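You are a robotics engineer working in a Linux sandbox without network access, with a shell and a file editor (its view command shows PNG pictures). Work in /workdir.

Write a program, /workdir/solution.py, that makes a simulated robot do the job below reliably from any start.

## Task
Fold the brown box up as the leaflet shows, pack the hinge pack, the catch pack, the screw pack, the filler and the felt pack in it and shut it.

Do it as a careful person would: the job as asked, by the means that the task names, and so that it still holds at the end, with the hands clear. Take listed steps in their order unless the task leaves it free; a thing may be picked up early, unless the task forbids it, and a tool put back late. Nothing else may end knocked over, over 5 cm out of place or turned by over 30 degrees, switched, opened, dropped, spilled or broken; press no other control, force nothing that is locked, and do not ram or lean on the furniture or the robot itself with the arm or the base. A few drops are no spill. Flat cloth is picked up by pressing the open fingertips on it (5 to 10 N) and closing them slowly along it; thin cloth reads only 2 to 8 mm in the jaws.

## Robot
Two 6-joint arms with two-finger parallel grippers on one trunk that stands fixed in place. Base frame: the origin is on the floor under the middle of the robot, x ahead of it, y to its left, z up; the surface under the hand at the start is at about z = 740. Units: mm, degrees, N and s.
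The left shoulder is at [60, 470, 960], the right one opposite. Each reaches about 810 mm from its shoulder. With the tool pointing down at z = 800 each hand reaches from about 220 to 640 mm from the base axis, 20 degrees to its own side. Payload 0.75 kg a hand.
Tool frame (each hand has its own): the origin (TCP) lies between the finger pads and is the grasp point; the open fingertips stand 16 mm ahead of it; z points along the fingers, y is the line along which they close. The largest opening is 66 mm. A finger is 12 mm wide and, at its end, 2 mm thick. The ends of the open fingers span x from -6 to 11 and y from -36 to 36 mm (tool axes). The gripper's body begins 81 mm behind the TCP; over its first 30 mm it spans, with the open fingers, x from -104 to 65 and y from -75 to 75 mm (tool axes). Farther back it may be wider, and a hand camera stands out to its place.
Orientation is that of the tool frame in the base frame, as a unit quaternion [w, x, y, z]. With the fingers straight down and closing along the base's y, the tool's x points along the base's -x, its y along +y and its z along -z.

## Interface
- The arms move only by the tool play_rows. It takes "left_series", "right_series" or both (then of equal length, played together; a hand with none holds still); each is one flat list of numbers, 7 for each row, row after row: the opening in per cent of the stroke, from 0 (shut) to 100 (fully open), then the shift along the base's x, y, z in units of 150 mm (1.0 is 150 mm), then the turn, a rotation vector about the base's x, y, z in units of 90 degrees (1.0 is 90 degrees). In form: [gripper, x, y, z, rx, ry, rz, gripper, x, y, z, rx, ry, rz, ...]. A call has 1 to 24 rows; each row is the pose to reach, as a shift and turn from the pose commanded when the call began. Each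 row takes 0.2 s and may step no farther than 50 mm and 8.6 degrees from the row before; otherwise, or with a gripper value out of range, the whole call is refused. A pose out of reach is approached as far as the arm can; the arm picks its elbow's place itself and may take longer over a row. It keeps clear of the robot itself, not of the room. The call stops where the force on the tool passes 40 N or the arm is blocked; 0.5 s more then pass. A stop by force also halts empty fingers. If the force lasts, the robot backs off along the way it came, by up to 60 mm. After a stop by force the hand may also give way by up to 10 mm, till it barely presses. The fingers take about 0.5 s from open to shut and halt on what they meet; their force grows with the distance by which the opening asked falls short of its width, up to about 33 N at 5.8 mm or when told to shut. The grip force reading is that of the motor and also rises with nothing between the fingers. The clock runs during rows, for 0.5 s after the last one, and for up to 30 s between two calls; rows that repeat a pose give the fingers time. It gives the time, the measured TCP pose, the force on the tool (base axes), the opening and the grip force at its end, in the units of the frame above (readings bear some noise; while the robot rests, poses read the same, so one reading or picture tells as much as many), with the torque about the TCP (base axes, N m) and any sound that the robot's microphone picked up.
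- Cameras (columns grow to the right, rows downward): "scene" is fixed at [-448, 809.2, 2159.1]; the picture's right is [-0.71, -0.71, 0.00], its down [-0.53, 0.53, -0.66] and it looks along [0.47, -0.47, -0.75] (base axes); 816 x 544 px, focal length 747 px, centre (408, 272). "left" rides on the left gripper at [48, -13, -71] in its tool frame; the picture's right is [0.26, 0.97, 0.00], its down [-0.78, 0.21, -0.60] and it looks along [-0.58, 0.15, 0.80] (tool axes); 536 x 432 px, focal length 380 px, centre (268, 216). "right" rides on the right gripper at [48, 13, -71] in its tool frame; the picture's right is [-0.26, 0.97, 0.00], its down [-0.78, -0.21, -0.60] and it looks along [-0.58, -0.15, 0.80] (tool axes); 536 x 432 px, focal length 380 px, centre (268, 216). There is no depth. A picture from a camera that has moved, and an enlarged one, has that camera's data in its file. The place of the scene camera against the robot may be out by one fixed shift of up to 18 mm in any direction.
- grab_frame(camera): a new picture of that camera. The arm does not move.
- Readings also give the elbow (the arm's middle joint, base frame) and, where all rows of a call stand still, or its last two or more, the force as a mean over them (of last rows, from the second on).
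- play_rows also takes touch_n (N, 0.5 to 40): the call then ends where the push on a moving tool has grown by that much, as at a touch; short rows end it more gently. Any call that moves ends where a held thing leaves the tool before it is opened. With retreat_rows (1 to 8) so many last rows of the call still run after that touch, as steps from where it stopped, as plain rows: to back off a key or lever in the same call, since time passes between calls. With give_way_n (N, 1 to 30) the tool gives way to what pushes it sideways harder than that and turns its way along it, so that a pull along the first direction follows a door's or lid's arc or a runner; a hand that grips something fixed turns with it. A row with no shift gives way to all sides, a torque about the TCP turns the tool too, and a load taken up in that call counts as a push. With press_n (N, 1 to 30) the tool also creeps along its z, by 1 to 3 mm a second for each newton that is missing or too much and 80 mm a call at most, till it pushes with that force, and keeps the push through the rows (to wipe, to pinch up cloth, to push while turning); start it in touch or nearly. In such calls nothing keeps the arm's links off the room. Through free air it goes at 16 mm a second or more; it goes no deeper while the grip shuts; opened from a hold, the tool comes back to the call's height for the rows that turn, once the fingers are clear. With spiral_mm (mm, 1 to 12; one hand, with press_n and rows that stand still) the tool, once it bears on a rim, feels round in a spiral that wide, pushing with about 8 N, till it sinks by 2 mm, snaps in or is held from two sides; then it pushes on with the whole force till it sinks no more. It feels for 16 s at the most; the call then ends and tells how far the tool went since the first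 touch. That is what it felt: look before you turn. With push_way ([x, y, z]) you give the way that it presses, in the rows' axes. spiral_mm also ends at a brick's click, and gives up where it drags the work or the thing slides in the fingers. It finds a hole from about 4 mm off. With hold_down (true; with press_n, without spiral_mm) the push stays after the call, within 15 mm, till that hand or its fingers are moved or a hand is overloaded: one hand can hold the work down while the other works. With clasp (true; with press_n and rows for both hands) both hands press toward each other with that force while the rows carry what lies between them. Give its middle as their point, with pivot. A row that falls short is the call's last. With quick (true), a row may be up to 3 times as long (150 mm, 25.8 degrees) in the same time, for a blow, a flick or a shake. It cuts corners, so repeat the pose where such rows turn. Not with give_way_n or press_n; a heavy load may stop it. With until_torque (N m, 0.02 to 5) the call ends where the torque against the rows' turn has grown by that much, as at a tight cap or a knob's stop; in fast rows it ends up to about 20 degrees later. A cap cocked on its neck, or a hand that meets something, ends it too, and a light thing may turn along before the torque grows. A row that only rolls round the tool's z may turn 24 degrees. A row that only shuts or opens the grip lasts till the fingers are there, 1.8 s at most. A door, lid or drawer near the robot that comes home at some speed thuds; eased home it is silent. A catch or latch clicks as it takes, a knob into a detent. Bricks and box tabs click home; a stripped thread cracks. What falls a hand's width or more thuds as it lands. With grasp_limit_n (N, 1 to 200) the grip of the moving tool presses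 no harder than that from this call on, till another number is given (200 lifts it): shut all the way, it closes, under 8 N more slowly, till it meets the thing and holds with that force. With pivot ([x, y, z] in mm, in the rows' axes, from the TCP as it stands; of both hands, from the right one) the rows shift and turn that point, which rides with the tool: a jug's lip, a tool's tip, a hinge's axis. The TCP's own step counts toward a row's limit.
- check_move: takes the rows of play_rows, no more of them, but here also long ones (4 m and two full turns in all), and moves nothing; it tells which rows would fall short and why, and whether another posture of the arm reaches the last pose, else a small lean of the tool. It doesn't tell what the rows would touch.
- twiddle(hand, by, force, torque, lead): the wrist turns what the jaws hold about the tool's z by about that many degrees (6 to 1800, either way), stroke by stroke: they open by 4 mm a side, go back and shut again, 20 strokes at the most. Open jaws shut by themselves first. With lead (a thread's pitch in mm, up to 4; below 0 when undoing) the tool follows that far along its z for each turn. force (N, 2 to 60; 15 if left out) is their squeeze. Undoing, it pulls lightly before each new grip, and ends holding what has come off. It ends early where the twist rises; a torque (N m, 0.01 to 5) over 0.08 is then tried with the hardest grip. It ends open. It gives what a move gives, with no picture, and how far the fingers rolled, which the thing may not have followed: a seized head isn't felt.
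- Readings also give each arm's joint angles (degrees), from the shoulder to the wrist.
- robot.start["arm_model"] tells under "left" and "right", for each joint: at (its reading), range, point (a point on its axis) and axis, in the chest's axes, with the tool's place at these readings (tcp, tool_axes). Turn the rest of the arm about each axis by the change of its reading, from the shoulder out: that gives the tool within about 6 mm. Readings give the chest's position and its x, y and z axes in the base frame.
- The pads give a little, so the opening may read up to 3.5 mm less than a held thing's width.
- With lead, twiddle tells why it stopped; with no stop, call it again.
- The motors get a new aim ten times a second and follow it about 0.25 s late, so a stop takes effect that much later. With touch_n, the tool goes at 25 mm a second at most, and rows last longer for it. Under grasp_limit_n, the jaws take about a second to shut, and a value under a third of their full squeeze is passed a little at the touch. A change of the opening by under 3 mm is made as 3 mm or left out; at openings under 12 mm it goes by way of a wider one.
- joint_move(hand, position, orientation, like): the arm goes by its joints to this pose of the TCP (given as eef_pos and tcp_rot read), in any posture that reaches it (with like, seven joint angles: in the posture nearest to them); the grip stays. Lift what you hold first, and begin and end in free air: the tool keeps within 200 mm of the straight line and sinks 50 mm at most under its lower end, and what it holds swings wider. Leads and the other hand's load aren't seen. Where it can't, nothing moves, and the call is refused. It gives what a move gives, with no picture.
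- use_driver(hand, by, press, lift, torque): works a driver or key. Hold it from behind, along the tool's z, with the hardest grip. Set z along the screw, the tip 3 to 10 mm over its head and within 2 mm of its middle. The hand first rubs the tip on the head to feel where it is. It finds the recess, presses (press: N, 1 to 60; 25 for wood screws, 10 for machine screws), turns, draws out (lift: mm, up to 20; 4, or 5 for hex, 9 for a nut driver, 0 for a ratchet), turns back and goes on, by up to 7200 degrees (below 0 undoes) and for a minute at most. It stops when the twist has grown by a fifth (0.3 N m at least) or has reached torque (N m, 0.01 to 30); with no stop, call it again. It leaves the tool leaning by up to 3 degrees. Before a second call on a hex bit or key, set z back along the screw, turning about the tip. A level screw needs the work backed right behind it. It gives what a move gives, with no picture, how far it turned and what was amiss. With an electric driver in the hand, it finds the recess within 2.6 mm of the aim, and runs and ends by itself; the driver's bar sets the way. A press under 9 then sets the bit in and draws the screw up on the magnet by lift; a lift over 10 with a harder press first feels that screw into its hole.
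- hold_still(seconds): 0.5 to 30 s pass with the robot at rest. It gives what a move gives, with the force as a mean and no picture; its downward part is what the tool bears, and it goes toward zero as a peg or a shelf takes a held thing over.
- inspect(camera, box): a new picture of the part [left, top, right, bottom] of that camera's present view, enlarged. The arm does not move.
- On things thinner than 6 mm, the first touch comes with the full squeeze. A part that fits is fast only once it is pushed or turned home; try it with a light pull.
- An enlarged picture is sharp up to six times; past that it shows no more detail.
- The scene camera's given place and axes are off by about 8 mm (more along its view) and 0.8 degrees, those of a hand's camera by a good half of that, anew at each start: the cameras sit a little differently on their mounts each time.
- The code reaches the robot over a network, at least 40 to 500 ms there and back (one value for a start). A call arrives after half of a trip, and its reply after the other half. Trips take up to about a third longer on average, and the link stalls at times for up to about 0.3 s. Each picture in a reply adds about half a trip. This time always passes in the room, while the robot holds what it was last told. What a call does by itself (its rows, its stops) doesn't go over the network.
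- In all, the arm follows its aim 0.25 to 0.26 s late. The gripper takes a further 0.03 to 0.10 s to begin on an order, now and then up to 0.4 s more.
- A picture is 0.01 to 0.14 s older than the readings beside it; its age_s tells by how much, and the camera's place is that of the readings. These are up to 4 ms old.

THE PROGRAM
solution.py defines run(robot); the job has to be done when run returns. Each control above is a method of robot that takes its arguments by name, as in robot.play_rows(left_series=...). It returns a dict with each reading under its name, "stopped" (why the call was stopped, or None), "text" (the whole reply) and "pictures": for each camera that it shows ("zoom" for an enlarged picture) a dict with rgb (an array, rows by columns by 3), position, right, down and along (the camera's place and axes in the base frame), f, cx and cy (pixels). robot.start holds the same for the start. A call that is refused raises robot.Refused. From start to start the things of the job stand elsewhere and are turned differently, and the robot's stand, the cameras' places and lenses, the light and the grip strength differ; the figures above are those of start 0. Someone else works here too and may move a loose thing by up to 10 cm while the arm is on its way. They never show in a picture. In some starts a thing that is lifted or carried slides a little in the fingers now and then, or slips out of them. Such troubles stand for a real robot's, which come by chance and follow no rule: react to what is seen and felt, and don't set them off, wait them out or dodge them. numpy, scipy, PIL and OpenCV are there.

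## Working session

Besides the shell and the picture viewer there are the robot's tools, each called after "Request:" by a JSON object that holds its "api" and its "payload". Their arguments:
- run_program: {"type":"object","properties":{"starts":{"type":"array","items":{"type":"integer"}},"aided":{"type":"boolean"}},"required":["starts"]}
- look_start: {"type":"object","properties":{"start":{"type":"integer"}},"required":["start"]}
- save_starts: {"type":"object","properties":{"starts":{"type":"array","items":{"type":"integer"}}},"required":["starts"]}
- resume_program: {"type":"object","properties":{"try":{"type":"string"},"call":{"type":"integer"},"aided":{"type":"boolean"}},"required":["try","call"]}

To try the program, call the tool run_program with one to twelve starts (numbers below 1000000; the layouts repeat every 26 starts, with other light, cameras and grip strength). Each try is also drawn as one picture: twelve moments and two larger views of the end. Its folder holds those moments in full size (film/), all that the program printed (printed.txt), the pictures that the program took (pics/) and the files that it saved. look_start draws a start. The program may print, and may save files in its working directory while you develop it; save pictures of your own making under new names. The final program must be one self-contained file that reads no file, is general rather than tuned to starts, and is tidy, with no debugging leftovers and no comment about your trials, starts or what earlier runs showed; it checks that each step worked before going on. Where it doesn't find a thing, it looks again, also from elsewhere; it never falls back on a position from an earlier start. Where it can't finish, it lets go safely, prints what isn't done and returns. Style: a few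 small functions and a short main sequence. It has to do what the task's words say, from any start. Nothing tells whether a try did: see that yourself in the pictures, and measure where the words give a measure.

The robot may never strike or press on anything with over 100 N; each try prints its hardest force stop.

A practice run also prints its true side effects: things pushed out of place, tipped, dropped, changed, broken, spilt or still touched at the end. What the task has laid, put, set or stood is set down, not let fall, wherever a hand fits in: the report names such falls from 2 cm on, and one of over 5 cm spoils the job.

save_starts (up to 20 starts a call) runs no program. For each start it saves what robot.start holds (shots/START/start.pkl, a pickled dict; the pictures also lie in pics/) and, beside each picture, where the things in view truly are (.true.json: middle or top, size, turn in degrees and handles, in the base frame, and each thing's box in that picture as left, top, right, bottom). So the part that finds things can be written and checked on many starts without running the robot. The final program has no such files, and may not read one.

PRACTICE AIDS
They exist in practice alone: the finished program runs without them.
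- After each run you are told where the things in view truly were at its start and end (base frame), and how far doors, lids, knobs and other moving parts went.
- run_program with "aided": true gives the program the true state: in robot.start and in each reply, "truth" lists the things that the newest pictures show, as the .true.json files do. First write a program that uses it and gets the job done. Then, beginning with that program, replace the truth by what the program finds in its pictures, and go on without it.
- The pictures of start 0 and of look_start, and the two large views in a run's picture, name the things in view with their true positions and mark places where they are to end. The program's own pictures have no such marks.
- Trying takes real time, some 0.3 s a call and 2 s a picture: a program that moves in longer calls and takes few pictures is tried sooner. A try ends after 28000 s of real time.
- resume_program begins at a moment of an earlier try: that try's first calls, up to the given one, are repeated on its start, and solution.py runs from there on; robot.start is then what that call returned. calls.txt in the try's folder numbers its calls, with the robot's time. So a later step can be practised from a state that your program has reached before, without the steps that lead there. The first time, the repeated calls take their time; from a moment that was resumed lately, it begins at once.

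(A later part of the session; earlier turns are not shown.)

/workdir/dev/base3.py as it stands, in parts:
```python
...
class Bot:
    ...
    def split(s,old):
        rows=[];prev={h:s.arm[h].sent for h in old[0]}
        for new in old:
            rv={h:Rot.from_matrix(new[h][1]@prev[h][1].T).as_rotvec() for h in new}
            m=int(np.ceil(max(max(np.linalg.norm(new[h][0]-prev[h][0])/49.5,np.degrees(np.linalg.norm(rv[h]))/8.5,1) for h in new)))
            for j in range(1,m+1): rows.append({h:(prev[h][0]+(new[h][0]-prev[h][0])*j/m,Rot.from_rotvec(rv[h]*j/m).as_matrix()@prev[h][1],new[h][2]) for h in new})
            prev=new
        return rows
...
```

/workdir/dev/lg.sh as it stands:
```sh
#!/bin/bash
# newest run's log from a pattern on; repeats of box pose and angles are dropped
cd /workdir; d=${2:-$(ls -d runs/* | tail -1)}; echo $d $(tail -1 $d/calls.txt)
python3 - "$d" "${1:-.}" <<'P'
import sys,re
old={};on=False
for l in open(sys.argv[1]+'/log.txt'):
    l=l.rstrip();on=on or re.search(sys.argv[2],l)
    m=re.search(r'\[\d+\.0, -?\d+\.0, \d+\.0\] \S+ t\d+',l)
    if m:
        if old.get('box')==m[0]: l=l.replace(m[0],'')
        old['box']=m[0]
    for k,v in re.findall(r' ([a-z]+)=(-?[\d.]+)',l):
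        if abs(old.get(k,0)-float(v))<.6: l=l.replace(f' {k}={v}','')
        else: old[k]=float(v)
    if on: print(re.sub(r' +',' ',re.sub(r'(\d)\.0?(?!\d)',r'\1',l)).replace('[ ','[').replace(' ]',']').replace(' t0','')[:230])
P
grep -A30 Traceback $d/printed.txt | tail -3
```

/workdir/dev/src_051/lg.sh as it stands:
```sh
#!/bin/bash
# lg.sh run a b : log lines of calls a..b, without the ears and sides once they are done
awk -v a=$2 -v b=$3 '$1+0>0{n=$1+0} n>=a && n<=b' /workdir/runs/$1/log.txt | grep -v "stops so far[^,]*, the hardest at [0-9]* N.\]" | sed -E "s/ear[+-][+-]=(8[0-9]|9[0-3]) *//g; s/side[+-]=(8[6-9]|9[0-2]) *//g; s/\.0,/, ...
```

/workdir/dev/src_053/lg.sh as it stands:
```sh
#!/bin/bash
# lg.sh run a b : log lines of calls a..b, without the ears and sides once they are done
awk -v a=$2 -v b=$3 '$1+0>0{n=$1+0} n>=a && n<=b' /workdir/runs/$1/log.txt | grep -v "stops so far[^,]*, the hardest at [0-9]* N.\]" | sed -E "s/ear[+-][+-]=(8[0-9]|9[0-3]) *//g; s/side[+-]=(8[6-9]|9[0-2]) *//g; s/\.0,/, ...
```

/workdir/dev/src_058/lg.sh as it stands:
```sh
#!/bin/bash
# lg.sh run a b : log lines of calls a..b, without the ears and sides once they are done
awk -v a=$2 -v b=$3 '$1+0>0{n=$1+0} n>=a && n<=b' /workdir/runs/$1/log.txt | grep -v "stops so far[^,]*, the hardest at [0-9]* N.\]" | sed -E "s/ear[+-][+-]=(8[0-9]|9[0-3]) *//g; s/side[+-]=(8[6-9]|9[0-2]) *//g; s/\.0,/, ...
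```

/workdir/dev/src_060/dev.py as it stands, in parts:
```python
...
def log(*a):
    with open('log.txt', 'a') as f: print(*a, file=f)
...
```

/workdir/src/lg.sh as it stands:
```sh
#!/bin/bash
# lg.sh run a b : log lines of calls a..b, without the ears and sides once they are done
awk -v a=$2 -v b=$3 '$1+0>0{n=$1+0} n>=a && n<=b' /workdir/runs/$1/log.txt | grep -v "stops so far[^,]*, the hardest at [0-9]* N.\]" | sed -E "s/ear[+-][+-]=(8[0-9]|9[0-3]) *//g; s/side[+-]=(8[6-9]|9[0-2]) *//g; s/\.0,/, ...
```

```bash
cd /workdir/src; f() { sed -E 's/top=[0-9]+ ?|front=[0-9]+ ?|inner=[0-9]+ ?|wing[+-]=[0-9]+ ?//g; s/ear[+-][+-]=[0-9]+ *//g; s/side[+-]=[0-9]+ *//g; s/ +/ /g; s/\[ /[/g; s/\.0,/,/g; s/\.0\]/]/g'; }; echo 63; awk '/INJECT/{p=1} p' ../runs/060_start63/log.txt | f | cut -c1-150 | grep -v bear | head -12; echo 56; awk '/INJECT/{p=1} p' ../runs/060_start56/log.txt | f | cut -c1-150 | grep -v -E "stroke|astride r|astride [45]|bear" | head -20; for s in 52 53 54 57 67 69 70 81; do echo "$s: $(awk '/STEP shut/{n=""} / (over|on lid|flap [0-9]+|let go) /{match($0,/flap=[0-9]+/); a=substr($0,RSTART+5,RLENGTH-5); match($0,/ lid=[0-9]+/); n=n" "a"/"substr($0,RSTART+5,RLENGTH-5)} END{print n}' ../runs/060_start$s/log.txt)"; done
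```

```text
63
504 INJECT raise_lid [404, -1] 180.0 t0 flap=1 back=75 
504 TROUBLE raise the lid injected
516 LOOK 931 0.04 [407. 66.] -0.2 back=10 lid=10 | true [409, 59] 179.0 t0 flap=6 lid=-2 
516 STEP move the box
520 pinched l tip [-0.6 98. 24.3] err [-0.6 -0. -0.7] F [-1. 0. 5.] op 8.5 32.7 [409, 59] 179.0 t0 
521 dragged l tip [0.2 99.6 26.4] err [0.2 1.6 1.4] F [-5. 3. 0.] op 8.5 32.9 [403, 5] 179.0 t1 
529 LOOK 954 0.04 [402.2 9.5] 0.1 back=10 lid=10 | true [404, 4] 179.0 t0 flap=6 lid=-2 
529 STEP raise the lid
536 hold r tip [-1.2 -190.9 3. ] err [-1.2 -0.9 -0. ] F [-1. -1. 8.] op 0.0 22.8 [403, -1] 179.0 t16 back=16 flap=6 
538 rest r tip [-2. -190.9 120.9] err [-2. -0.9 -2.1] F [-1. 0. -2.] op 0.0 22.4 [403, 3] 179.0 t0 lid=-2 back=18 flap=6 
542 pinched l tip [-1.5 98. 25.4] err [-1.5 0. 0.4] F [-2. 3. 4.] op 8.5 33.3 [403, 2] 179.0 t0 lid=-2 back=18
544 tilted l tip [-0.5 102.7 28.4] err [-0.5 0.7 2.9] F [2. -2. -2.] op 8.5 32.8 [405, 5] 180.0 t8 flap=6 lid=-4
56
876 INJECT flap outside
880 let go l tip [1.3 44.8 83. ] err [1.3 -0.9 3.5] F [3. -2. 0.] op 65.5 0.0 [394, 1] 179.0 t0 flap=60 back=90 lid=79 
882 home l tip [0.9 46.1 61.2] err [0.9 -1.7 5.1] F [-3. 3. 17.] op 65.1 0.1 [394, 1] 180.0 t0 flap=23 back=90 lid=88 
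884 off l tip [3.9 79.4 117.6] err [3.9 -2.2 4.5] F [1. -1. -2.] op 65.5 0.0 [394, 0] 180.0 t0 flap=42 back=86 lid=73 
890 LOOK 1967 0.12 [396.8 4.5] -0.7 back=42 lid=66 | true [394, 0] 180.0 t0 lid=55 flap=42 back=53 
890 STEP shut the box
892 tilted l tip [-3.3 334.2 297.2] err [-2.6 3.3 2.8] F [2. -1. 0.] op 65.5 0.0 [394, 0] 180.0 t0 back=53 lid=55 
893 under r tip [-5.7 -318.4 79.1] err [-5.7 -0.8 -1. ] F [2. 1. -2.] op 0.0 18.0 [394, 0] 180.0 t0 back=53 lid=55 flap=42 
895 backstop l tip [2.8 103.4 46.6] err [2.8 -0.6 0.6] F [-3. 1. 1.] op 0.0 18.3 [394, 0] 180.0 t0 back=53 lid=55
910 astride 65 r tip [10.3 -76.8 76.3] err [10.3 2.7 16.1] F [-3. -9. 14.] op 65.1 0.1 [397, 4] 180.0 t0 back=90 lid=56 
912 over l tip [1.6 28.5 180.7] err [1.6 -0.6 1.4] F [-4. 4. -1.] op 45.2 0.1 [397, 6] 180.0 t0 flap=42 back=90 lid=56 
913 on lid l tip [1.8 45.7 121.5] err [1.8 0.8 -3.4] F [3. -3. 0.] op 45.6 0.4 [397, 6] 180.0 t0 flap=45 back=90 lid=68 
914 flap 67 l tip [0.9 40.1 120.5] err [0.9 -1.4 0.1] F [3. -4. -0.] op 45.6 0.1 [397, 7] 180.0 t0 flap=47 back=90 lid=71 
915 flap 68 l tip [3.7 39.1 117.6] err [3.7 1.1 1.7] F [4. 1. 1.] op 46.4 2.5 [397, 7] 180.0 t0 flap=47 back=90 lid=73 
916 flap 69 l tip [7.5 39.8 113.9] err [7.5 5.4 2.4] F [4. 6. 3.] op 47.2 4.3 [397, 7] 180.0 t0 flap=47 back=90 lid=75 
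917 flap 75 l tip [5.5 45.2 94.3] err [5.5 5.6 -2.6] F [4. 6. 1.] op 47.2 3.9 [397, 7] 180.0 t0 flap=47 back=90 lid=82 
918 flap 82 l tip [6.4 48.2 81.8] err [6.4 3.5 2.4] F [4. 7. 4.] op 47.2 2.9 [397, 7] 180.0 t0 flap=29 back=90 lid=88 
919 let go l tip [-1.8 45.8 78. ] err [-1.8 0.1 -1.5] F [-3. 3. 0.] op 65.9 0.1 [396, 8] -180.0 t0 flap=41 back=90 lid=81 
921 home l tip [-0.5 46.3 61.7] err [-0.5 -1.5 5.6] F [-2. 1. 11.] op 65.9 0.2 [396, 8] -180.0 t0 flap=25 back=90 lid=88 
923 off l tip [-0.1 82.6 111.5] err [-0.1 1. -1.6] F [0. 1. -1.] op 65.9 0.1 [396, 8] -180.0 t0 flap=41 back=86 lid=74 
52:  61/60 63/64 84/66 101/68 118/70 118/75 117/80 96/81
53:  60/63 60/65 71/71 90/72 105/74 107/79 104/85 91/85
54:  58/61 58/65 67/72 81/73 99/74 100/79 94/85 92/85
57:  67/61 67/66 85/68 99/69 115/72 118/78 110/84 94/83
67:  59/62 59/64 79/65 97/67 112/70 114/76 112/83 92/83
69:  61/61 63/65 72/72 86/73 102/74 104/79 101/85 91/85
70:  60/61 62/66 83/67 97/69 114/72 113/78 109/85 93/84
81:  58/59 60/64 81/65 96/67 111/69 113/75 113/81 94/83
```

```bash
cd /workdir/src; f() { sed -E 's/ +/ /g; s/\[ /[/g; s/\.0,/,/g; s/\.0\]/]/g; s/op [0-9.]+ [0-9.]+//; s/ t0//'; }; for s in 61; do awk '/STEP fold the far side/{p=1} /STEP fold the near side/{p=0} p' ../runs/060_start$s/log.txt | grep -v -E "bear|slid" | f | cut -c1-130 | awk '/STEP fold/{n=0} {n++} n<=11 || /LOOK/'; done
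```

```text
149 STEP fold the far side
153 hold l tip [-4. -20.2 3.5] err [1. -0.2 0.5] F [-2. 2. 23.]  [408, -1] -179.0 
158 ('side', 1) r tip [155.2 -49.6 8.3] err [0.2 0.4 9. ] F [22. 5. -4.]  [408, -1] -179.0 side+=7
159 ('side', 1) r tip [152.7 -52.2 14.3] err [-1.7 -2.2 4.7] F [19. 3. -4.]  [407, -2] 180.0 side+=14
160 ('side', 1) r tip [163.9 -53.6 4.4] err [-2. -3.6 -1.5] F [-6. -3. 1.]  [407, -3] 180.0 side+=1
161 ('side', 1) r tip [153.7 -47.3 6.1] err [-1.3 2.7 6.8] F [19. 3. -4.]  [407, -3] 180.0 side+=6
162 ('side', 1) r tip [146. -49. 28.7] err [-3.8 1. 3.9] F [18. 4. -1.]  [407, -4] 179.0 side+=32
163 ('side', 1) r tip [134.8 -48.7 41.5] err [-2. 1.3 -0.2] F [10. 2. -3.]  [407, -4] 179.0 side+=51
164 ('side', 1) r tip [156.3 -53.3 25.3] err [-4.2 -3.3 -2.3] F [-7. -3. 1.]  [407, -4] 179.0 side+=24
169 hold l tip [-19.2 39.4 3.3] err [0.8 -0.6 0.3] F [-7. 9. 24.]  [408, -4] 179.0 side+=24
170 ('side', 1) r tip [162.2 -45.4 8.8] err [-0.8 -0.4 2.5] F [-3. -2. 2.]  [408, -4] 179.0 side+=24
187 LOOK 394 0.01 [409.5 -2.2] -0.1 side+=20 | true [408, -5] 179.0 
187 STEP fold the far side
190 hold l tip [-3.8 -22.2 3.5] err [1.2 -2.2 0.5] F [-0. 2. 23.]  [409, -6] 179.0 side+=22
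195 ('side', 1) r tip [147.1 -45.7 8.4] err [-7.9 4.3 9.1] F [10. -1. 1.]  [409, -6] 179.0 side+=28
196 ('side', 1) r tip [145.9 -45.8 10.3] err [-8.4 4.2 0.7] F [8. -2. -1.]  [409, -6] 179.0 side+=30
197 ('side', 1) r tip [163.9 -50.3 5. ] err [-2. -0.3 -0.9] F [-6. -4. 2.]  [409, -6] 179.0 side+=24
198 ('side', 1) r tip [146.3 -43.6 8.5] err [-8.7 6.4 9.2] F [8. 0. -0.]  [409, -6] 179.0 side+=29
199 ('side', 1) r tip [135.8 -43.4 21.7] err [-13.9 6.6 -3. ] F [10. 4. -2.]  [409, -6] 179.0 side+=48
200 ('side', 1) r tip [162.4 -49.9 13.8] err [-2.1 0.1 -1.6] F [-6. -4. 1.]  [409, -6] 179.0 side+=24
201 ('side', 1) r tip [147.3 -45.3 7. ] err [-7.7 4.7 7.7] F [8. -3. 1.]  [409, -6] 179.0 side+=27
202 ('side', 1) r tip [134.5 -42.8 19.9] err [-15.2 7.2 -4.8] F [10. 4. -3.]  [409, -6] 179.0 side+=49
203 ('side', 1) r tip [163. -51.2 14.7] err [-1.5 -1.2 -0.7] F [-6. -3. 1.]  [409, -6] 179.0 side+=25
228 LOOK 496 0.01 [412. -5.8] -0.4 side+=22 | true [410, -8] 179.0 
246 LOOK 527 0.01 [400.8 -6.8] -0.8 side+=22 | true [399, -9] 179.0 
246 STEP fold the far side
249 hold l tip [-4.6 -21.6 3.5] err [0.4 -1.6 0.5] F [-1. 3. 21.]  [400, -10] 179.0 side+=24
254 ('side', 1) r tip [145.5 -44.9 4.1] err [-9.5 5.1 4.8] F [13. 0. 0.]  [400, -10] 179.0 side+=28
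255 ('side', 1) r tip [141.9 -45. 9.7] err [-12.5 5. 0.1] F [9. 1. -2.]  [400, -10] 179.0 side+=36
256 ('side', 1) r tip [163.6 -51.8 3.4] err [-2.2 -1.8 -2.6] F [-6. -2. 1.]  [400, -10] 179.0 side+=25
257 ('side', 1) r tip [144.2 -43.9 2.1] err [-10.8 6.1 2.8] F [9. -1. 1.]  [400, -10] 179.0 side+=29
258 ('side', 1) r tip [132.3 -44.7 17.1] err [-17.4 5.3 -7.6] F [10. 5. -2.]  [400, -10] 179.0 side+=50
259 ('side', 1) r tip [163. -51.4 13.2] err [-1.5 -1.4 -2.2] F [-6. -4. 1.]  [400, -10] 179.0 side+=26
260 ('side', 1) r tip [143.7 -43.9 3.4] err [-11.3 6.1 4.1] F [11. 1. -1.]  [400, -10] 179.0 side+=31
261 ('side', 1) r tip [132.9 -44.2 16.6] err [-16.8 5.8 -8.1] F [10. 4. -2.]  [400, -10] 179.0 side+=49
262 ('side', 1) r tip [162.1 -51.5 12.1] err [-2.4 -1.5 -3.3] F [-5. -3. 1.]  [400, -10] 179.0 side+=26
288 LOOK 627 0.01 [401.8 -8.8] -0.9 side+=24 | true [401, -11] 179.0 
288 STEP fold the far side
294 hold l tip [-6.2 -19.7 3.5] err [-1.2 0.3 0.5] F [-1. -3. 23.]  [401, -12] 179.0 side+=26
299 ('side', 1) r tip [143.9 -45.8 3.9] err [-11.1 4.2 4.6] F [11. 1. 0.]  [401, -12] 179.0 side+=32
300 ('side', 1) r tip [139.4 -45.8 9.7] err [-15. 4.2 0.1] F [10. 1. -0.]  [401, -12] 179.0 side+=40
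301 ('side', 1) r tip [165. -51.8 6.2] err [-0.9 -1.8 0.3] F [-6. -3. 2.]  [401, -12] 179.0 side+=27
302 ('side', 1) r tip [145. -45. 2.9] err [-10. 5. 3.6] F [12. 1. -0.]  [401, -12] 179.0 side+=30
303 ('side', 1) r tip [132.3 -45.4 17.7] err [-17.4 4.6 -7. ] F [11. 4. -2.]  [401, -12] 179.0 side+=51
304 ('side', 1) r tip [163.3 -51.2 14.1] err [-1.2 -1.2 -1.3] F [-6. -3. 1.]  [401, -12] 179.0 side+=27
305 ('side', 1) r tip [144.5 -44.2 2.3] err [-10.5 5.8 3. ] F [11. 1. -0.]  [401, -12] 179.0 side+=30
306 ('side', 1) r tip [131.1 -44.7 18.2] err [-18.6 5.3 -6.5] F [11. 3. -1.]  [401, -12] 179.0 side+=52
307 ('side', 1) r tip [164.2 -51.1 14.1] err [-0.3 -1.1 -1.2] F [-5. -3. 2.]  [402, -12] 179.0 side+=27
334 LOOK 732 0.03 [403.2 -11.8] -0.9 side+=92 ear++=-44 ear+-=-40 | true [403, -14] 178.0 ear+-=-42 ear++=-42
352 LOOK 762 0.02 [416. -8.] -0.6 side+=92 ear++=-44 ear+-=-40 | true [415, -10] 179.0 ear+-=-42 ear++=-42
```

```bash
cd /workdir/src; f() { sed -E 's/ +/ /g; s/\[ /[/g; s/\.0,/,/g; s/\.0\]/]/g; s/ t0//'; }; ./lg.sh 060_start61 169 176 | f | cut -c1-150;  ./lg.sh 060_start61 209 216 | f | cut -c1-150; ./lg.sh 060_start61 313 319 | f | cut -c1-150; cat > /tmp/an.py <<'E'
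import glob,re
for d in sorted(glob.glob('/workdir/runs/0[56][058]_start*')):
    if d.split('/')[-1][:3] not in('055','058','060'): continue
    L=open(d+'/log.txt').read().split('\n');idx=[i for i,l in enumerate(L) if ' STEP ' in l]+[len(L)]
    steps=[(L[a].split(' STEP ')[1],L[a:b]) for a,b in zip(idx,idx[1:]) if 'move the box' not in L[a]]
    for (w,ls),(w2,_) in zip(steps,steps[1:]):
        if w==w2 and re.search('side|wing|flap',w) and 'aside' not in w:
            key={'far side':'side\\+','near side':'side-','far wing':'wing\\+','near wing':'wing-','flap':'flap'}[w[9:]]
            v=[(re.search(key+r'=(-?\d+)',l) or [0,'0'])[1] for l in ls if re.match(r"\d+ (\('|flap )",l)]
            print(d.split('/')[-1],w[9:],' '.join(v),'TROUBLE' if any('TROUBLE' in l for l in ls) else '')
E
python3 /tmp/an.py
```

```text
169 bear l tip [-18.8 35. 7.3] err [0.9 -0.6 0.3] F [-7. 9. 24.] op 0.0 25.7 [408, -4] 179.0 side+=24
169 hold l tip [-19.2 39.4 3.3] err [0.8 -0.6 0.3] F [-7. 9. 24.] op 0.0 25.7 [408, -4] 179.0 side+=24
170 ('side', 1) r tip [162.2 -45.4 8.8] err [-0.8 -0.4 2.5] F [-3. -2. 2.] op 66.1 0.1 [408, -4] 179.0 side+=24
171 ('side', 1) r tip [127.8 -41.1 46.3] err [-1.5 3.9 7.1] F [6. 3. -2.] op 66.1 0.0 [408, -5] 179.0 side+=22
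172 ('side', 1) r tip [56.5 -43.1 25.7] err [-7.1 1.9 -1. ] F [3. 1. -0.] op 29.6 0.2 [408, -5] 179.0 side+=22
173 ('side', 1) r tip [55.6 -43.5 22.8] err [-7.1 1.5 -2.5] F [0. 0. 1.] op 29.6 0.1 [408, -5] 179.0 side+=22
174 ('side', 1) r tip [56.6 -43.6 22.1] err [-6.1 1.4 -3.2] F [2. 0. 0.] op 29.6 0.0 [408, -5] 179.0 side+=22
175 ('side', 1) r tip [57.3 -43.8 22.5] err [-5.4 1.2 -2.8] F [-4. -2. 0.] op 29.6 0.1 [408, -5] 179.0 side+=22
176 ('side', 1) r tip [57.8 -43.6 22.9] err [-4.9 1.4 -2.4] F [-2. -1. 1.] op 29.6 0.1 [408, -5] 179.0 side+=22
210 hold l tip [-19.1 40.5 3.3] err [0.9 0.5 0.3] F [-4. 2. 24.] op 0.0 24.4 [409, -7] 179.0 side+=25
211 ('side', 1) r tip [165.8 -42.6 15.1] err [2.8 2.4 8.8] F [-4. -2. 2.] op 65.7 0.1 [409, -7] 179.0 side+=25
212 ('side', 1) r tip [127.6 -39.1 49.5] err [-1.7 5.9 10.2] F [6. 3. -3.] op 65.7 0.1 [410, -7] 179.0 side+=24
213 ('side', 1) r tip [58. -40.5 30. ] err [-5.6 4.5 3.3] F [2. 1. 1.] op 29.6 0.0 [410, -7] 179.0 side+=24
214 ('side', 1) r tip [51.2 -43. 15.7] err [-11.5 2. -9.6] F [-0. 0. 1.] op 29.6 0.0 [410, -7] 179.0 side+=24
215 ('side', 1) r tip [54.4 -44.7 15.7] err [-8.3 0.3 -9.5] F [-2. -2. 1.] op 29.6 0.1 [410, -7] 179.0 side+=24
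216 ('side', 1) r tip [54.9 -44.6 16. ] err [-7.8 0.4 -9.3] F [-1. -1. -0.] op 29.6 0.1 [410, -8] 179.0 side+=24
316 hold l tip [-21. 41. 3.4] err [-1. 1. 0.4] F [-4. 3. 23.] op 0.0 25.0 [402, -13] 179.0 side+=27
317 ('side', 1) r tip [162.8 -45.3 7.6] err [-0.2 -0.3 1.3] F [1. -0. 0.] op 65.7 0.2 [402, -13] 179.0 side+=27
318 ('side', 1) r tip [130.1 -46.5 40.9] err [0.8 -1.5 1.7] F [8. 2. -2.] op 66.1 1.1 [403, -13] 179.0 side+=62
319 ('side', 1) r tip [67.2 -46.4 33.5] err [3.6 -1.4 6.9] F [5. -2. 14.] op 29.6 0.6 [403, -14] 178.0 side+=140 ear+-=-9 ear++=-9
055_start11 far side 4 15 1 8 30 50 22 22 56 27 27 27 27 27 27 27 27 27 
055_start11 far side 31 37 28 30 51 28 32 50 28 32 51 28 27 27 27 27 27 27 27 27 27 27 27 
055_start11 near side 1 9 0 0 21 4 4 4 4 4 4 4 4 4 4 4 4 4 
055_start15 far side 6 16 5 11 36 55 25 25 59 29 29 29 29 29 29 29 29 29 
055_start16 far side 2 12 1 3 27 46 19 19 52 22 22 22 22 22 22 22 22 22 
055_start29 far wing 4 13 1 5 28 48 20 20 20 20 20 20 20 20 20 20 20 
055_start34 near side -1 7 1 1 25 9 9 9 12 12 12 12 12 12 12 12 12 12 
055_start5 far side 3 12 1 4 30 50 23 23 54 24 24 24 24 24 24 24 24 24 
058_start27 far side 4 15 2 5 30 50 22 22 22 22 22 22 22 22 22 22 22 22 
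058_start27 flap 2 12 2 3 1 1 2 2 2 3 2 2 2 2 2 2 2 2 
058_start28 far side 3 13 0 4 28 47 20 20 53 24 24 24 24 24 24 24 24 24 
058_start28 near wing  TROUBLE
058_start36 near side 0 7 0 0 22 6 6 6 6 6 6 6 6 6 6 6 6 6 
058_start36 near wing 0 8 0 1 0 0 1 0 0 0 0 0 0 0 0 0 0 0 0 0 0 0 
058_start38 near side 0 8 1 1 21 8 8 8 8 8 8 8 8 8 8 8 8 8 
058_start38 near wing 0 10 0 1 0 0 0 0 0 0 20 3 3 3 3 3 3 3 3 3 3 3 3 
058_start39 near side 0 10 0 0 23 8 8 8 8 8 8 8 8 8 8 8 8 8 
058_start39 far wing 3 13 1 5 29 46 20 20 20 20 20 20 20 20 20 20 20 
058_start40 flap 2 14 2 2 2 2 3 2 2 2 2 2 2 2 2 2 2 2 
058_start45 near side 0 9 0 0 0 0 0 0 0 0 0 0 0 0 0 0 0 0 0 0 0 0 0 
058_start55 far side 3 14 1 4 27 46 20 20 52 22 22 22 22 22 22 22 22 22 
058_start55 far wing 3 12 1 3 29 47 21 21 51 25 25 25 25 25 25 25 25 
060_start52 near wing 0 0 0 0 0 0 0 0 0 0 0 0 0 0 0 0 0 
060_start56 far side 0 0 0 0 0 0 0 0 0 0 0 0 0 0 0 0 0 0 0 0 0 0 0 
060_start56 far side 0 0 0 0 0 0 0 0 0 0 0 0 0 0 0 0 0 0 0 0 0 0 0 
060_start57 near wing  TROUBLE
060_start57 near wing 0 9 1 0 23 8 8 8 9 9 9 9 9 9 9 9 9 
060_start61 far side 7 14 1 6 32 51 24 24 22 22 22 22 22 22 22 22 22 22 
060_start61 far side 28 30 24 29 48 24 27 49 25 29 44 25 25 24 24 24 24 24 24 24 24 24 24 
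060_start61 far side 28 36 25 29 50 26 31 49 26 29 50 26 26 26 26 26 26 26 26 26 26 26 26 
060_start63 far side 4 13 0 2 25 8 8 8 8 8 8 8 8 8 8 8 8 8 
060_start67 near side 0 0 0 1 0 0 0 1 1 0 2 2 2 2 2 2 2 2 2 2 2 2 2 
060_start67 near wing 0 0 0 0 0 0 0 0 0 0 0 0 0 0 0 0 0 0 0 0 0 0 
060_start69 far side 5 14 1 6 31 52 24 24 23 23 23 23 23 23 23 23 23 23 
060_start69 far side 27 35 24 29 49 25 30 48 25 29 50 25 25 25 25 25 25 25 25 25 25 25 25 
060_start70 near side 0 0 0 0 0 0 0 1 1 1 0 0 0 0 0 0 0 0 0 0 0 0 0 
060_start70 near side 0 0 0 0 0 0 0 1 1 1 1 1 1 1 1 1 1 1 1 1 1 1 1 
```

```bash
cd /workdir/src; f() { sed -E 's/ +/ /g; s/\[ /[/g; s/\.0,/,/g; s/\.0\]/]/g; s/op [0-9.]+ [0-9.]+//; s/ t0//; s/top=[0-9]+ ?|front=[0-9]+ ?|inner=[0-9]+ ?//g; s/ear[+-][+-]=-?[0-9]+ *//g; s/side\+=(8|9)[0-9] *//g'; }; show() { echo "== $1 $2"; awk -v w="STEP fold the $2" 'index($0,w){p=1;n=0} /STEP/&&!index($0,w){p=0} p&&/(\(.side|\(.wing|flap [lr])/{n++; if(n<=4||n==7||n==8)print}' ../runs/$1/log.txt | f | cut -c1-125; }; show 060_start56 "far side"; show 060_start70 "near side"; show 060_start67 "near wing"; show 058_start40 "flap"
```

```text
== 060_start56 far side
178 ('side', 1) r tip [136.2 -35.5 3.4] err [-18.8 14.5 4.1] F [6. 4. -1.]  [405, -4] 180.0 
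179 ('side', 1) r tip [132. -36.3 11.1] err [-22.4 13.7 1.5] F [6. 3. -2.]  [405, -4] 180.0 
180 ('side', 1) r tip [154.6 -45.1 3.1] err [-11.3 4.9 -2.8] F [-7. -3. 6.]  [405, -4] 180.0 
181 ('side', 1) r tip [137. -35. 3.2] err [-18. 15. 3.9] F [6. 4. -1.]  [405, -4] 180.0 
184 ('side', 1) r tip [138.6 -37. 3.5] err [-16.4 13. 4.2] F [6. 3. -1.]  [406, -4] 180.0 
185 ('side', 1) r tip [129. -39.2 19.2] err [-20.7 10.8 -5.5] F [6. 5. -2.]  [406, -4] 180.0 
223 ('side', 1) r tip [138.3 -38. 3.4] err [-16.7 12. 4.1] F [4. 0. -0.]  [407, -5] 180.0 
224 ('side', 1) r tip [130.1 -36. 7.3] err [-24.3 14. -2.3] F [4. 2. -3.]  [407, -5] 180.0 
225 ('side', 1) r tip [161.5 -49.9 6.3] err [-4.3 0.1 0.4] F [-6. -3. 1.]  [407, -5] 180.0 
226 ('side', 1) r tip [136. -35.9 3.3] err [-19. 14.1 4. ] F [5. 3. -0.]  [407, -5] 180.0 
229 ('side', 1) r tip [134.6 -35. 3.4] err [-20.4 15. 4.1] F [6. 3. -2.]  [408, -5] 180.0 
230 ('side', 1) r tip [125.6 -37.6 16.1] err [-24.2 12.4 -8.6] F [6. 3. -1.]  [408, -5] 180.0 
287 ('side', 1) r tip [156.1 -51.2 4.5] err [1.1 -1.2 5.2] F [21. 3. -3.]  [398, -6] 179.0 side+=4
288 ('side', 1) r tip [154.4 -52. 13.1] err [0. -2. 3.5] F [22. 4. -4.]  [398, -6] 179.0 side+=14
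289 ('side', 1) r tip [165. -53.3 2.6] err [-0.9 -3.3 -3.3] F [-6. -4. 2.]  [397, -7] 179.0 side+=1
290 ('side', 1) r tip [154.5 -49.6 4.4] err [-0.5 0.4 5.1] F [23. 5. -4.]  [397, -7] 179.0 side+=5
293 ('side', 1) r tip [158.3 -51.2 24.2] err [-2.2 -1.2 -3.5] F [-6. -4. 1.]  [397, -7] 178.0 side+=24
299 ('side', 1) r tip [159.5 -46.6 1.2] err [-3.5 -1.6 -5.1] F [-2. -1. 2.]  [397, -8] 178.0 side+=24
== 060_start70 near side
252 ('side', -1) l tip [-154. 25. -1.9] err [1. -0. -1.2] F [-16. 5. -2.]  [424, -5] 180.0 
253 ('side', -1) l tip [-154.1 25.7 0.2] err [0.3 0.7 -9.4] F [-13. -4. -12.]  [424, -5] 180.0 
254 ('side', -1) l tip [-164.6 23.6 7.9] err [1.3 -1.4 2. ] F [3. -3. -3.]  [424, -5] 180.0 
255 ('side', -1) l tip [-154.1 25. -2. ] err [0.9 -0. -1.3] F [-16. 4. -4.]  [424, -5] 180.0 
258 ('side', -1) l tip [-153.9 24.5 -2.1] err [1.1 -0.5 -1.4] F [-15. 4. -10.]  [424, -5] 180.0 
259 ('side', -1) l tip [-128.8 25.5 28.3] err [21. 0.5 3.6] F [-1. 0. -1.]  [425, -5] 180.0 side-=1 
290 ('side', -1) l tip [-157.8 24.5 -1.9] err [-2.8 -0.5 -1.2] F [-17. 7. -6.]  [426, -4] 180.0 
291 ('side', -1) l tip [-157.7 25.2 -1.6] err [-3.3 0.2 -11.2] F [-15. -6. -12.]  [426, -4] 180.0 
292 ('side', -1) l tip [-164.9 25.1 7.7] err [0.9 0.1 1.7] F [2. -3. -2.]  [426, -4] 180.0 
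293 ('side', -1) l tip [-157.6 24.5 -1.6] err [-2.6 -0.5 -0.9] F [-20. 7. -6.]  [426, -4] 180.0 
296 ('side', -1) l tip [-157.6 24.4 -1.5] err [-2.6 -0.6 -0.8] F [-17. 6. -9.]  [426, -4] 180.0 
297 ('side', -1) l tip [-128.3 25.1 29.2] err [21.4 0.1 4.5] F [-1. 1. -3.]  [426, -4] 180.0 side-=1 
349 ('side', -1) l tip [-152.9 21. 1.5] err [2.1 -4. 2.2] F [-14. 0. -3.]  [436, -3] -179.0 side-=1 
350 ('side', -1) l tip [-152.3 20.8 8.7] err [2.1 -4.2 -0.9] F [-16. -2. -4.]  [436, -3] -179.0 side-=9 
351 ('side', -1) l tip [-165.4 26.5 5.3] err [0.5 1.5 -0.6] F [2. -3. -3.]  [436, -3] -179.0 
352 ('side', -1) l tip [-152.6 21.6 1.1] err [2.4 -3.4 1.8] F [-15. 2. -3.]  [437, -3] -179.0 
355 ('side', -1) l tip [-160.3 26.3 27.6] err [0.1 1.3 -0. ] F [3. -3. -2.]  [437, -3] -179.0 side-=18 
360 ('side', -1) l tip [-161.9 44.3 6.7] err [1.1 -0.7 0.4] F [-1. 3. 1.]  [438, -2] -179.0 side-=18 
== 060_start67 near wing
505 ('wing', -1) r tip [-139.1 -259.5 -0.5] err [2.9 2.5 0.2] F [-13. -0. -2.]  [399, 144] -180.0 side-=89
506 ('wing', -1) r tip [-122.3 -263.2 14.8] err [19.2 -1.2 6.7] F [0. 0. -2.]  [399, 144] -180.0 side-=89
507 ('wing', -1) r tip [-151.3 -263.4 6. ] err [1.6 -1.4 0.8] F [3. 2. -2.]  [399, 144] -180.0 side-=89
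508 ('wing', -1) r tip [-138.6 -259.2 0.4] err [3.4 2.8 1.1] F [-14. -0. -2.]  [399, 144] -180.0 side-=89
511 ('wing', -1) r tip [-138.6 -260.4 0.2] err [3.4 1.6 0.9] F [-14. 1. -2.]  [399, 144] -180.0 side-=89
512 ('wing', -1) r tip [-117. -262. 25.9] err [20.6 -0. 5.1] F [-0. 0. -2.]  [399, 144] -180.0 side-=89
541 ('wing', -1) r tip [-119.5 -262.3 6.8] err [22.5 -0.3 7.5] F [0. 1. -1.]  [400, 143] -180.0 side-=89
542 ('wing', -1) r tip [-117.1 -261.7 15.7] err [24.4 0.3 7.6] F [1. 2. -2.]  [399, 144] 180.0 side-=89
543 ('wing', -1) r tip [-153.5 -263.4 6. ] err [-0.6 -1.4 0.8] F [1. 3. -2.]  [399, 144] 180.0 side-=89
544 ('wing', -1) r tip [-140.9 -258.9 0. ] err [1.1 3.1 0.7] F [-15. 2. -2.]  [399, 144] -180.0 side-=89
547 ('wing', -1) r tip [-140.5 -259.4 -0.3] err [1.5 2.6 0.4] F [-16. -2. -2.]  [401, 144] 180.0 wing-=2 flap=1 side-=89
548 ('wing', -1) r tip [-118.5 -262.3 24.5] err [19.1 -0.3 3.7] F [-1. 1. -2.]  [401, 144] 180.0 wing-=3 flap=1 side-=89
== 058_start40 flap
586 flap r tip [-14.2 -383. 1.5] err [0.8 10. 2.2] F [0. -9. -2.]  [401, 155] 180.0 flap=2 wing-=97 wing+=100 side-=89 
587 flap r tip [-14.1 -379.9 10.8] err [0.9 12.7 2.6] F [1. -7. -4.]  [401, 156] 180.0 flap=14 wing-=97 wing+=100 side-=89 
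588 flap r tip [-15.2 -402.3 5.6] err [-0.2 1.6 0.4] F [2. 3. -2.]  [401, 157] 180.0 flap=2 wing+=100 wing-=97 side-=89
589 flap r tip [-15.3 -380. 2.1] err [-0.3 13. 2.8] F [-1. -6. -3.]  [401, 158] 180.0 flap=2 wing-=97 wing+=100 side-=89 
592 flap r tip [-15.2 -377.6 2.8] err [-0.2 15.4 3.5] F [-0. -7. -3.]  [401, 160] 180.0 flap=3 wing-=97 wing+=100 side-=89 
593 flap r tip [-16.2 -368.6 25.3] err [-1.2 20. 4.3] F [1. -0. -2.]  [401, 162] -180.0 flap=2 wing-=97 wing+=100 side-=89 
634 flap r tip [-14. -392.7 0.6] err [1. 0.3 1.3] F [-0. -16. -2.]  [398, 146] -180.0 t1 flap=2 wing+=100 wing-=97 back=1 sid
635 flap r tip [-13.5 -391.7 7.4] err [1.5 0.8 -0.8] F [-4. -18. -2.]  [398, 146] -180.0 t1 flap=11 wing+=100 wing-=97 back=1
636 flap r tip [-14.3 -402.2 6.3] err [0.7 1.6 1.1] F [2. 3. -2.]  [398, 147] -180.0 t1 flap=2 wing+=100 wing-=97 back=1 side
637 flap r tip [-13.6 -392.2 0.5] err [1.4 0.8 1.2] F [1. -18. -1.]  [398, 147] -180.0 t1 flap=2 wing+=100 wing-=97 back=1 si
640 flap r tip [-14.1 -398.6 25. ] err [0.9 0.6 0.8] F [2. 2. -2.]  [398, 147] -180.0 t1 flap=24 wing+=100 wing-=97 back=1 si
641 flap r tip [-13.5 -400.7 8.1] err [1.5 0.3 1.8] F [-2. -1. 1.]  [398, 147] -180.0 t1 flap=24 wing+=100 wing-=97 back=1 si
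```

```bash
cd /workdir/runs; for d in 055_start* 058_start* 059_start* 060_start{69,70,81,57,52,67}; do echo "${d}: $(awk '/STEP shut/{k++} k==1&&/ (over|on lid|flap [0-9]+|let go) /{match($0,/flap=[0-9]+/); a=substr($0,RSTART+5,RLENGTH-5); match($0,/ lid=[0-9]+/); n=n" "a"/"substr($0,RSTART+5,RLENGTH-5); if($0~/flap 69/){match($0,/err \[[^]]*\]/); e=substr($0,RSTART,RLENGTH); match($0,/back=[0-9]+/); e=e" "substr($0,RSTART,RLENGTH)}} END{print n, e}' $d/log.txt | tr -s ' ')"; done; grep -E "astride 65| over |on lid|flap 6" 060_start69/log.txt | sed -E 's/(top|front|inner|wing.|ear..|side.)=[0-9]+ ?//g; s/ +/ /g' | cut -c1-150
```

```text
055_start11:  60/60 64/65 86/67 101/69 116/71 117/78 111/84 93/83 err [ 0.6 -0.1 1.8] back=88
055_start15:  60/57 66/64 84/64 102/66 118/68 119/74 118/81 95/81 err [-0.3 -2.8 6.4] back=89
055_start16:  61/60 61/64 80/65 94/67 108/69 109/75 106/82 94/82 err [-0.4 0.2 3.8] back=89
055_start17:  61/57 71/63 92/66 109/68 123/68 121/72 122/78 96/81 err [ 1.5 -0.9 5.8] back=90
055_start18:  58/59 60/65 70/70 84/72 102/73 102/78 100/84 92/84 err [2.1 0.2 3.9] back=86
055_start19:  
055_start26:  59/62 59/64 76/68 92/70 107/72 107/78 102/84 92/84 err [-0.2 0.3 -1. ] back=88
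055_start29:  60/59 64/65 82/66 97/68 113/71 114/77 113/84 93/83 err [1.4 0.5 2. ] back=89
055_start34:  
055_start5:  61/62 61/65 78/66 96/67 109/70 112/76 109/82 94/83 err [-1.3 -0.5 3.2] back=89
055_start9:  60/57 68/62 84/65 100/67 117/69 118/74 117/79 95/82 err [ 1. -1.4 6.6] back=89
058_start27:  58/59 61/66 72/72 90/73 107/74 108/79 105/86 92/84 err [1.8 0.4 3. ] back=86
058_start28:  62/61 64/65 78/68 93/71 108/73 114/78 109/84 92/84 err [0.5 0.2 5.6] back=86
058_start30:  59/64 59/65 73/70 88/73 108/74 110/79 107/85 92/85 err [ 0.5 -0.7 4.4] back=86
058_start32:  60/58 64/63 80/66 95/68 109/70 111/76 110/82 94/82 err [-0.1 -0.1 3.3] back=88
058_start33:  59/61 62/66 83/68 100/72 112/76 116/81 114/87 92/85 err [ 2.6 1. -0.3] back=86
058_start36:  59/60 65/66 86/68 100/71 110/75 115/80 110/86 91/85 err [0.8 0.7 1.9] back=86
058_start38:  60/58 65/66 84/66 100/69 115/71 117/77 111/84 93/84 err [0.7 0.2 1.2] back=88
058_start39:  59/62 61/65 82/67 93/69 108/71 110/77 104/83 93/84 err [ 1.3 -0.2 1.1] back=88
058_start40:  60/61 63/65 70/72 86/73 102/74 101/80 96/86 91/85 err [0.9 0.5 1.5] back=86
058_start45:  59/63 59/65 71/70 85/72 102/73 103/79 99/85 92/85 err [ 1.9 -1. 4.6] back=86
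058_start55:  60/58 63/64 81/66 95/68 111/70 113/76 110/83 94/83 err [0.6 0.6 2.1] back=89
058_start60:  62/58 71/64 90/66 104/68 120/69 120/73 120/79 96/81 err [ 1.3 -3.6 7.1] back=88
059_start28:  60/57 67/63 90/65 103/67 119/69 120/75 119/82 95/81 err [3.2 0.4 5.3] back=90
060_start69:  61/61 63/65 72/72 86/73 102/74 104/79 101/85 91/85 err [ 1.8 -1.4 4. ] back=86
060_start70:  60/61 62/66 83/67 97/69 114/72 113/78 109/85 93/84 err [1.1 0.2 1.2] back=88
060_start81:  58/59 60/64 81/65 96/67 111/69 113/75 113/81 94/83 err [3.8 0.8 5.5] back=89
060_start57:  59/60 59/66 85/68 102/70 118/73 115/80 108/86 err [ 0.8 1. -0.2] back=88
060_start52:  60/60 64/64 86/66 102/67 
060_start67:  59/59 62/63 80/64 
862 astride 65 r tip [ 1.4 -81.5 62.3] err [ 1.4 -2. 2.1] F [-2. -3. 3.] op 66.0 0.0 [384.0, -1.0] 180.0 t0 back=90 lid=59 
864 over l tip [ 1.1 27.7 181.6] err [ 1.1 -1.4 2.4] F [-3. 5. -1.] op 44.8 0.0 [384.0, -1.0] 180.0 t0 back=90 flap=61 lid=61 
865 on lid l tip [ 0.9 44.6 127.1] err [ 0.9 -0.3 2.2] F [ 2. -2. 2.] op 44.8 0.6 [384.0, -1.0] 180.0 t0 flap=63 back=90 lid=65 
866 flap 67 l tip [ 1.5 39.3 123.1] err [ 1.5 -2.2 2.8] F [ 4. -3. -0.] op 44.8 0.3 [385.0, -2.0] 180.0 t0 flap=72 back=85 lid=72 
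867 flap 68 l tip [ 1.2 36.7 119.5] err [ 1.2 -1.3 3.7] F [ 2. -1. 1.] op 45.2 1.4 [385.0, -2.0] 180.0 t0 flap=86 back=85 lid=73 
868 flap 69 l tip [ 1.8 33. 115.5] err [ 1.8 -1.4 4. ] F [3. 1. 2.] op 45.2 1.9 [385.0, -3.0] 180.0 t0 flap=102 back=86 lid=74 
```

```bash
cd /workdir/runs; for d in 055_start* 058_start* 060_start*; do awk '/STEP fold the flap/{p=1} p&&/LOOK/{split($0,h,"true"); match(h[1],/flap=[0-9]+/); a=substr(h[1],RSTART+5,RLENGTH-5); match(h[2],/flap=[0-9]+/); printf "%s/%s ", a, substr(h[2],RSTART+5,RLENGTH-5); p=0}' $d/log.txt; done; echo; for d in 060_start*; do echo "$d $(awk '/STEP (shut|press)/{p=1} p&&/LOOK/{split($0,h,"true"); for(k=1;k<=2;k++){s=""; n=split("back lid flap",N," "); for(i=1;i<=3;i++){ if(match(h[k]," "N[i]"=[0-9]+")) s=s substr(h[k],RSTART+length(N[i])+2,RLENGTH-length(N[i])-2)","; else s=s"-,"}; printf "%s%s", s, k==1?"/":"  "}; p=0}' $d/log.txt)"; done; grep -h -A3 "STEP press the rim" 060_start{52,53,54,57,67,69,70,81}/log.txt | grep hold | sed -E 's/(front|wing.|ear..|side.)=[0-9]+ ?//g; s/ +/ /g' | cut -c1-150
```

```text
62/60 60/60 62/61 62/61 60/58 62/60 62/61 62/61 62/60 /2 60/59 62/62 60/59 60/60 60/59 60/60 60/60 60/59 /2 62/60 60/60 60/60 64/62 60/60 60/60 60/58 60/60 60/60 58/55 62/59 64/62 60/61 60/58 
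060_start52 36,50,34,/46,35,61,  92,90,90,/90,-,88,  90,90,90,/89,-,86,  
060_start53 -,-,60,/5,-,60,  90,90,90,/88,-,86,  90,90,90,/88,-,84,  
060_start54 30,50,-,/42,28,58,  90,90,90,/88,-,86,  90,90,90,/88,-,84,  
060_start56 42,66,-,/53,55,42,  40,68,-,/52,55,42,  62,80,34,/82,59,42,  56,90,6,/82,60,40,  
060_start57 50,50,60,/-,48,67,  92,90,90,/89,-,87,  90,90,90,/89,-,85,  
060_start61 52,90,-,/82,59,40,  56,90,-,/83,61,40,  56,90,-,/83,61,40,  56,90,-,/83,61,39,  
060_start63 
060_start67 40,40,38,/46,33,59,  90,90,90,/88,-,86,  90,90,90,/88,-,84,  
060_start68 
060_start69 90,92,90,/88,-,86,  90,94,90,/88,-,84,  
060_start70 90,90,90,/88,94,86,  90,90,90,/88,94,84,  
060_start81 90,90,90,/88,-,86,  90,90,90,/88,-,84,  
880 hold l tip [ -1. 101.1 56.7] err [-1. 1.1 -0.3] F [-1. 0. 27.] op 0.0 16.7 [398.0, -19.0] 0.0 t0 top=89 inner=91 flap=86 lid=92 
763 hold l tip [-0.2 99.4 57.6] err [-0.2 -0.6 0.6] F [ 2. -3. 29.] op 0.0 22.8 [390.0, -8.0] -179.0 t0 top=89 inner=91 flap=84 lid=94 
840 hold l tip [ 1. 100.5 56.9] err [ 1. 0.5 -0.1] F [ 1. -1. 29.] op 0.0 23.1 [395.0, 5.0] -179.0 t0 top=89 inner=92 flap=84 lid=94 
902 hold l tip [ -1.6 100.5 57. ] err [-1.6 0.5 0. ] F [-2. -1. 29.] op 0.0 22.2 [412.0, 12.0] -178.0 t0 top=89 inner=91 flap=85 lid=93 
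856 hold l tip [ -2.4 101.1 55.7] err [-2.4 1.1 -1.3] F [ 4. -5. 28.] op 0.0 22.9 [394.0, -1.0] -179.0 t0 top=90 inner=90 flap=84 lid=94 
884 hold l tip [ -0. 100.6 57.4] err [-0. 0.6 0.4] F [-1. -0. 26.] op 0.0 23.4 [385.0, -3.0] 180.0 t0 top=89 inner=91 flap=84 lid=94 
890 hold l tip [ -2. 101.2 57.1] err [-2. 1.2 0.1] F [ 1. -0. 27.] op 0.0 18.7 [401.0, 0.0] -180.0 t0 top=89 inner=92 flap=84 lid=94 
776 hold l tip [ 1.8 100.6 57.1] err [1.8 0.6 0.1] F [-0. 0. 25.] op 0.0 22.9 [395.0, 1.0] -180.0 t0 top=90 inner=90 flap=84 lid=94 
```

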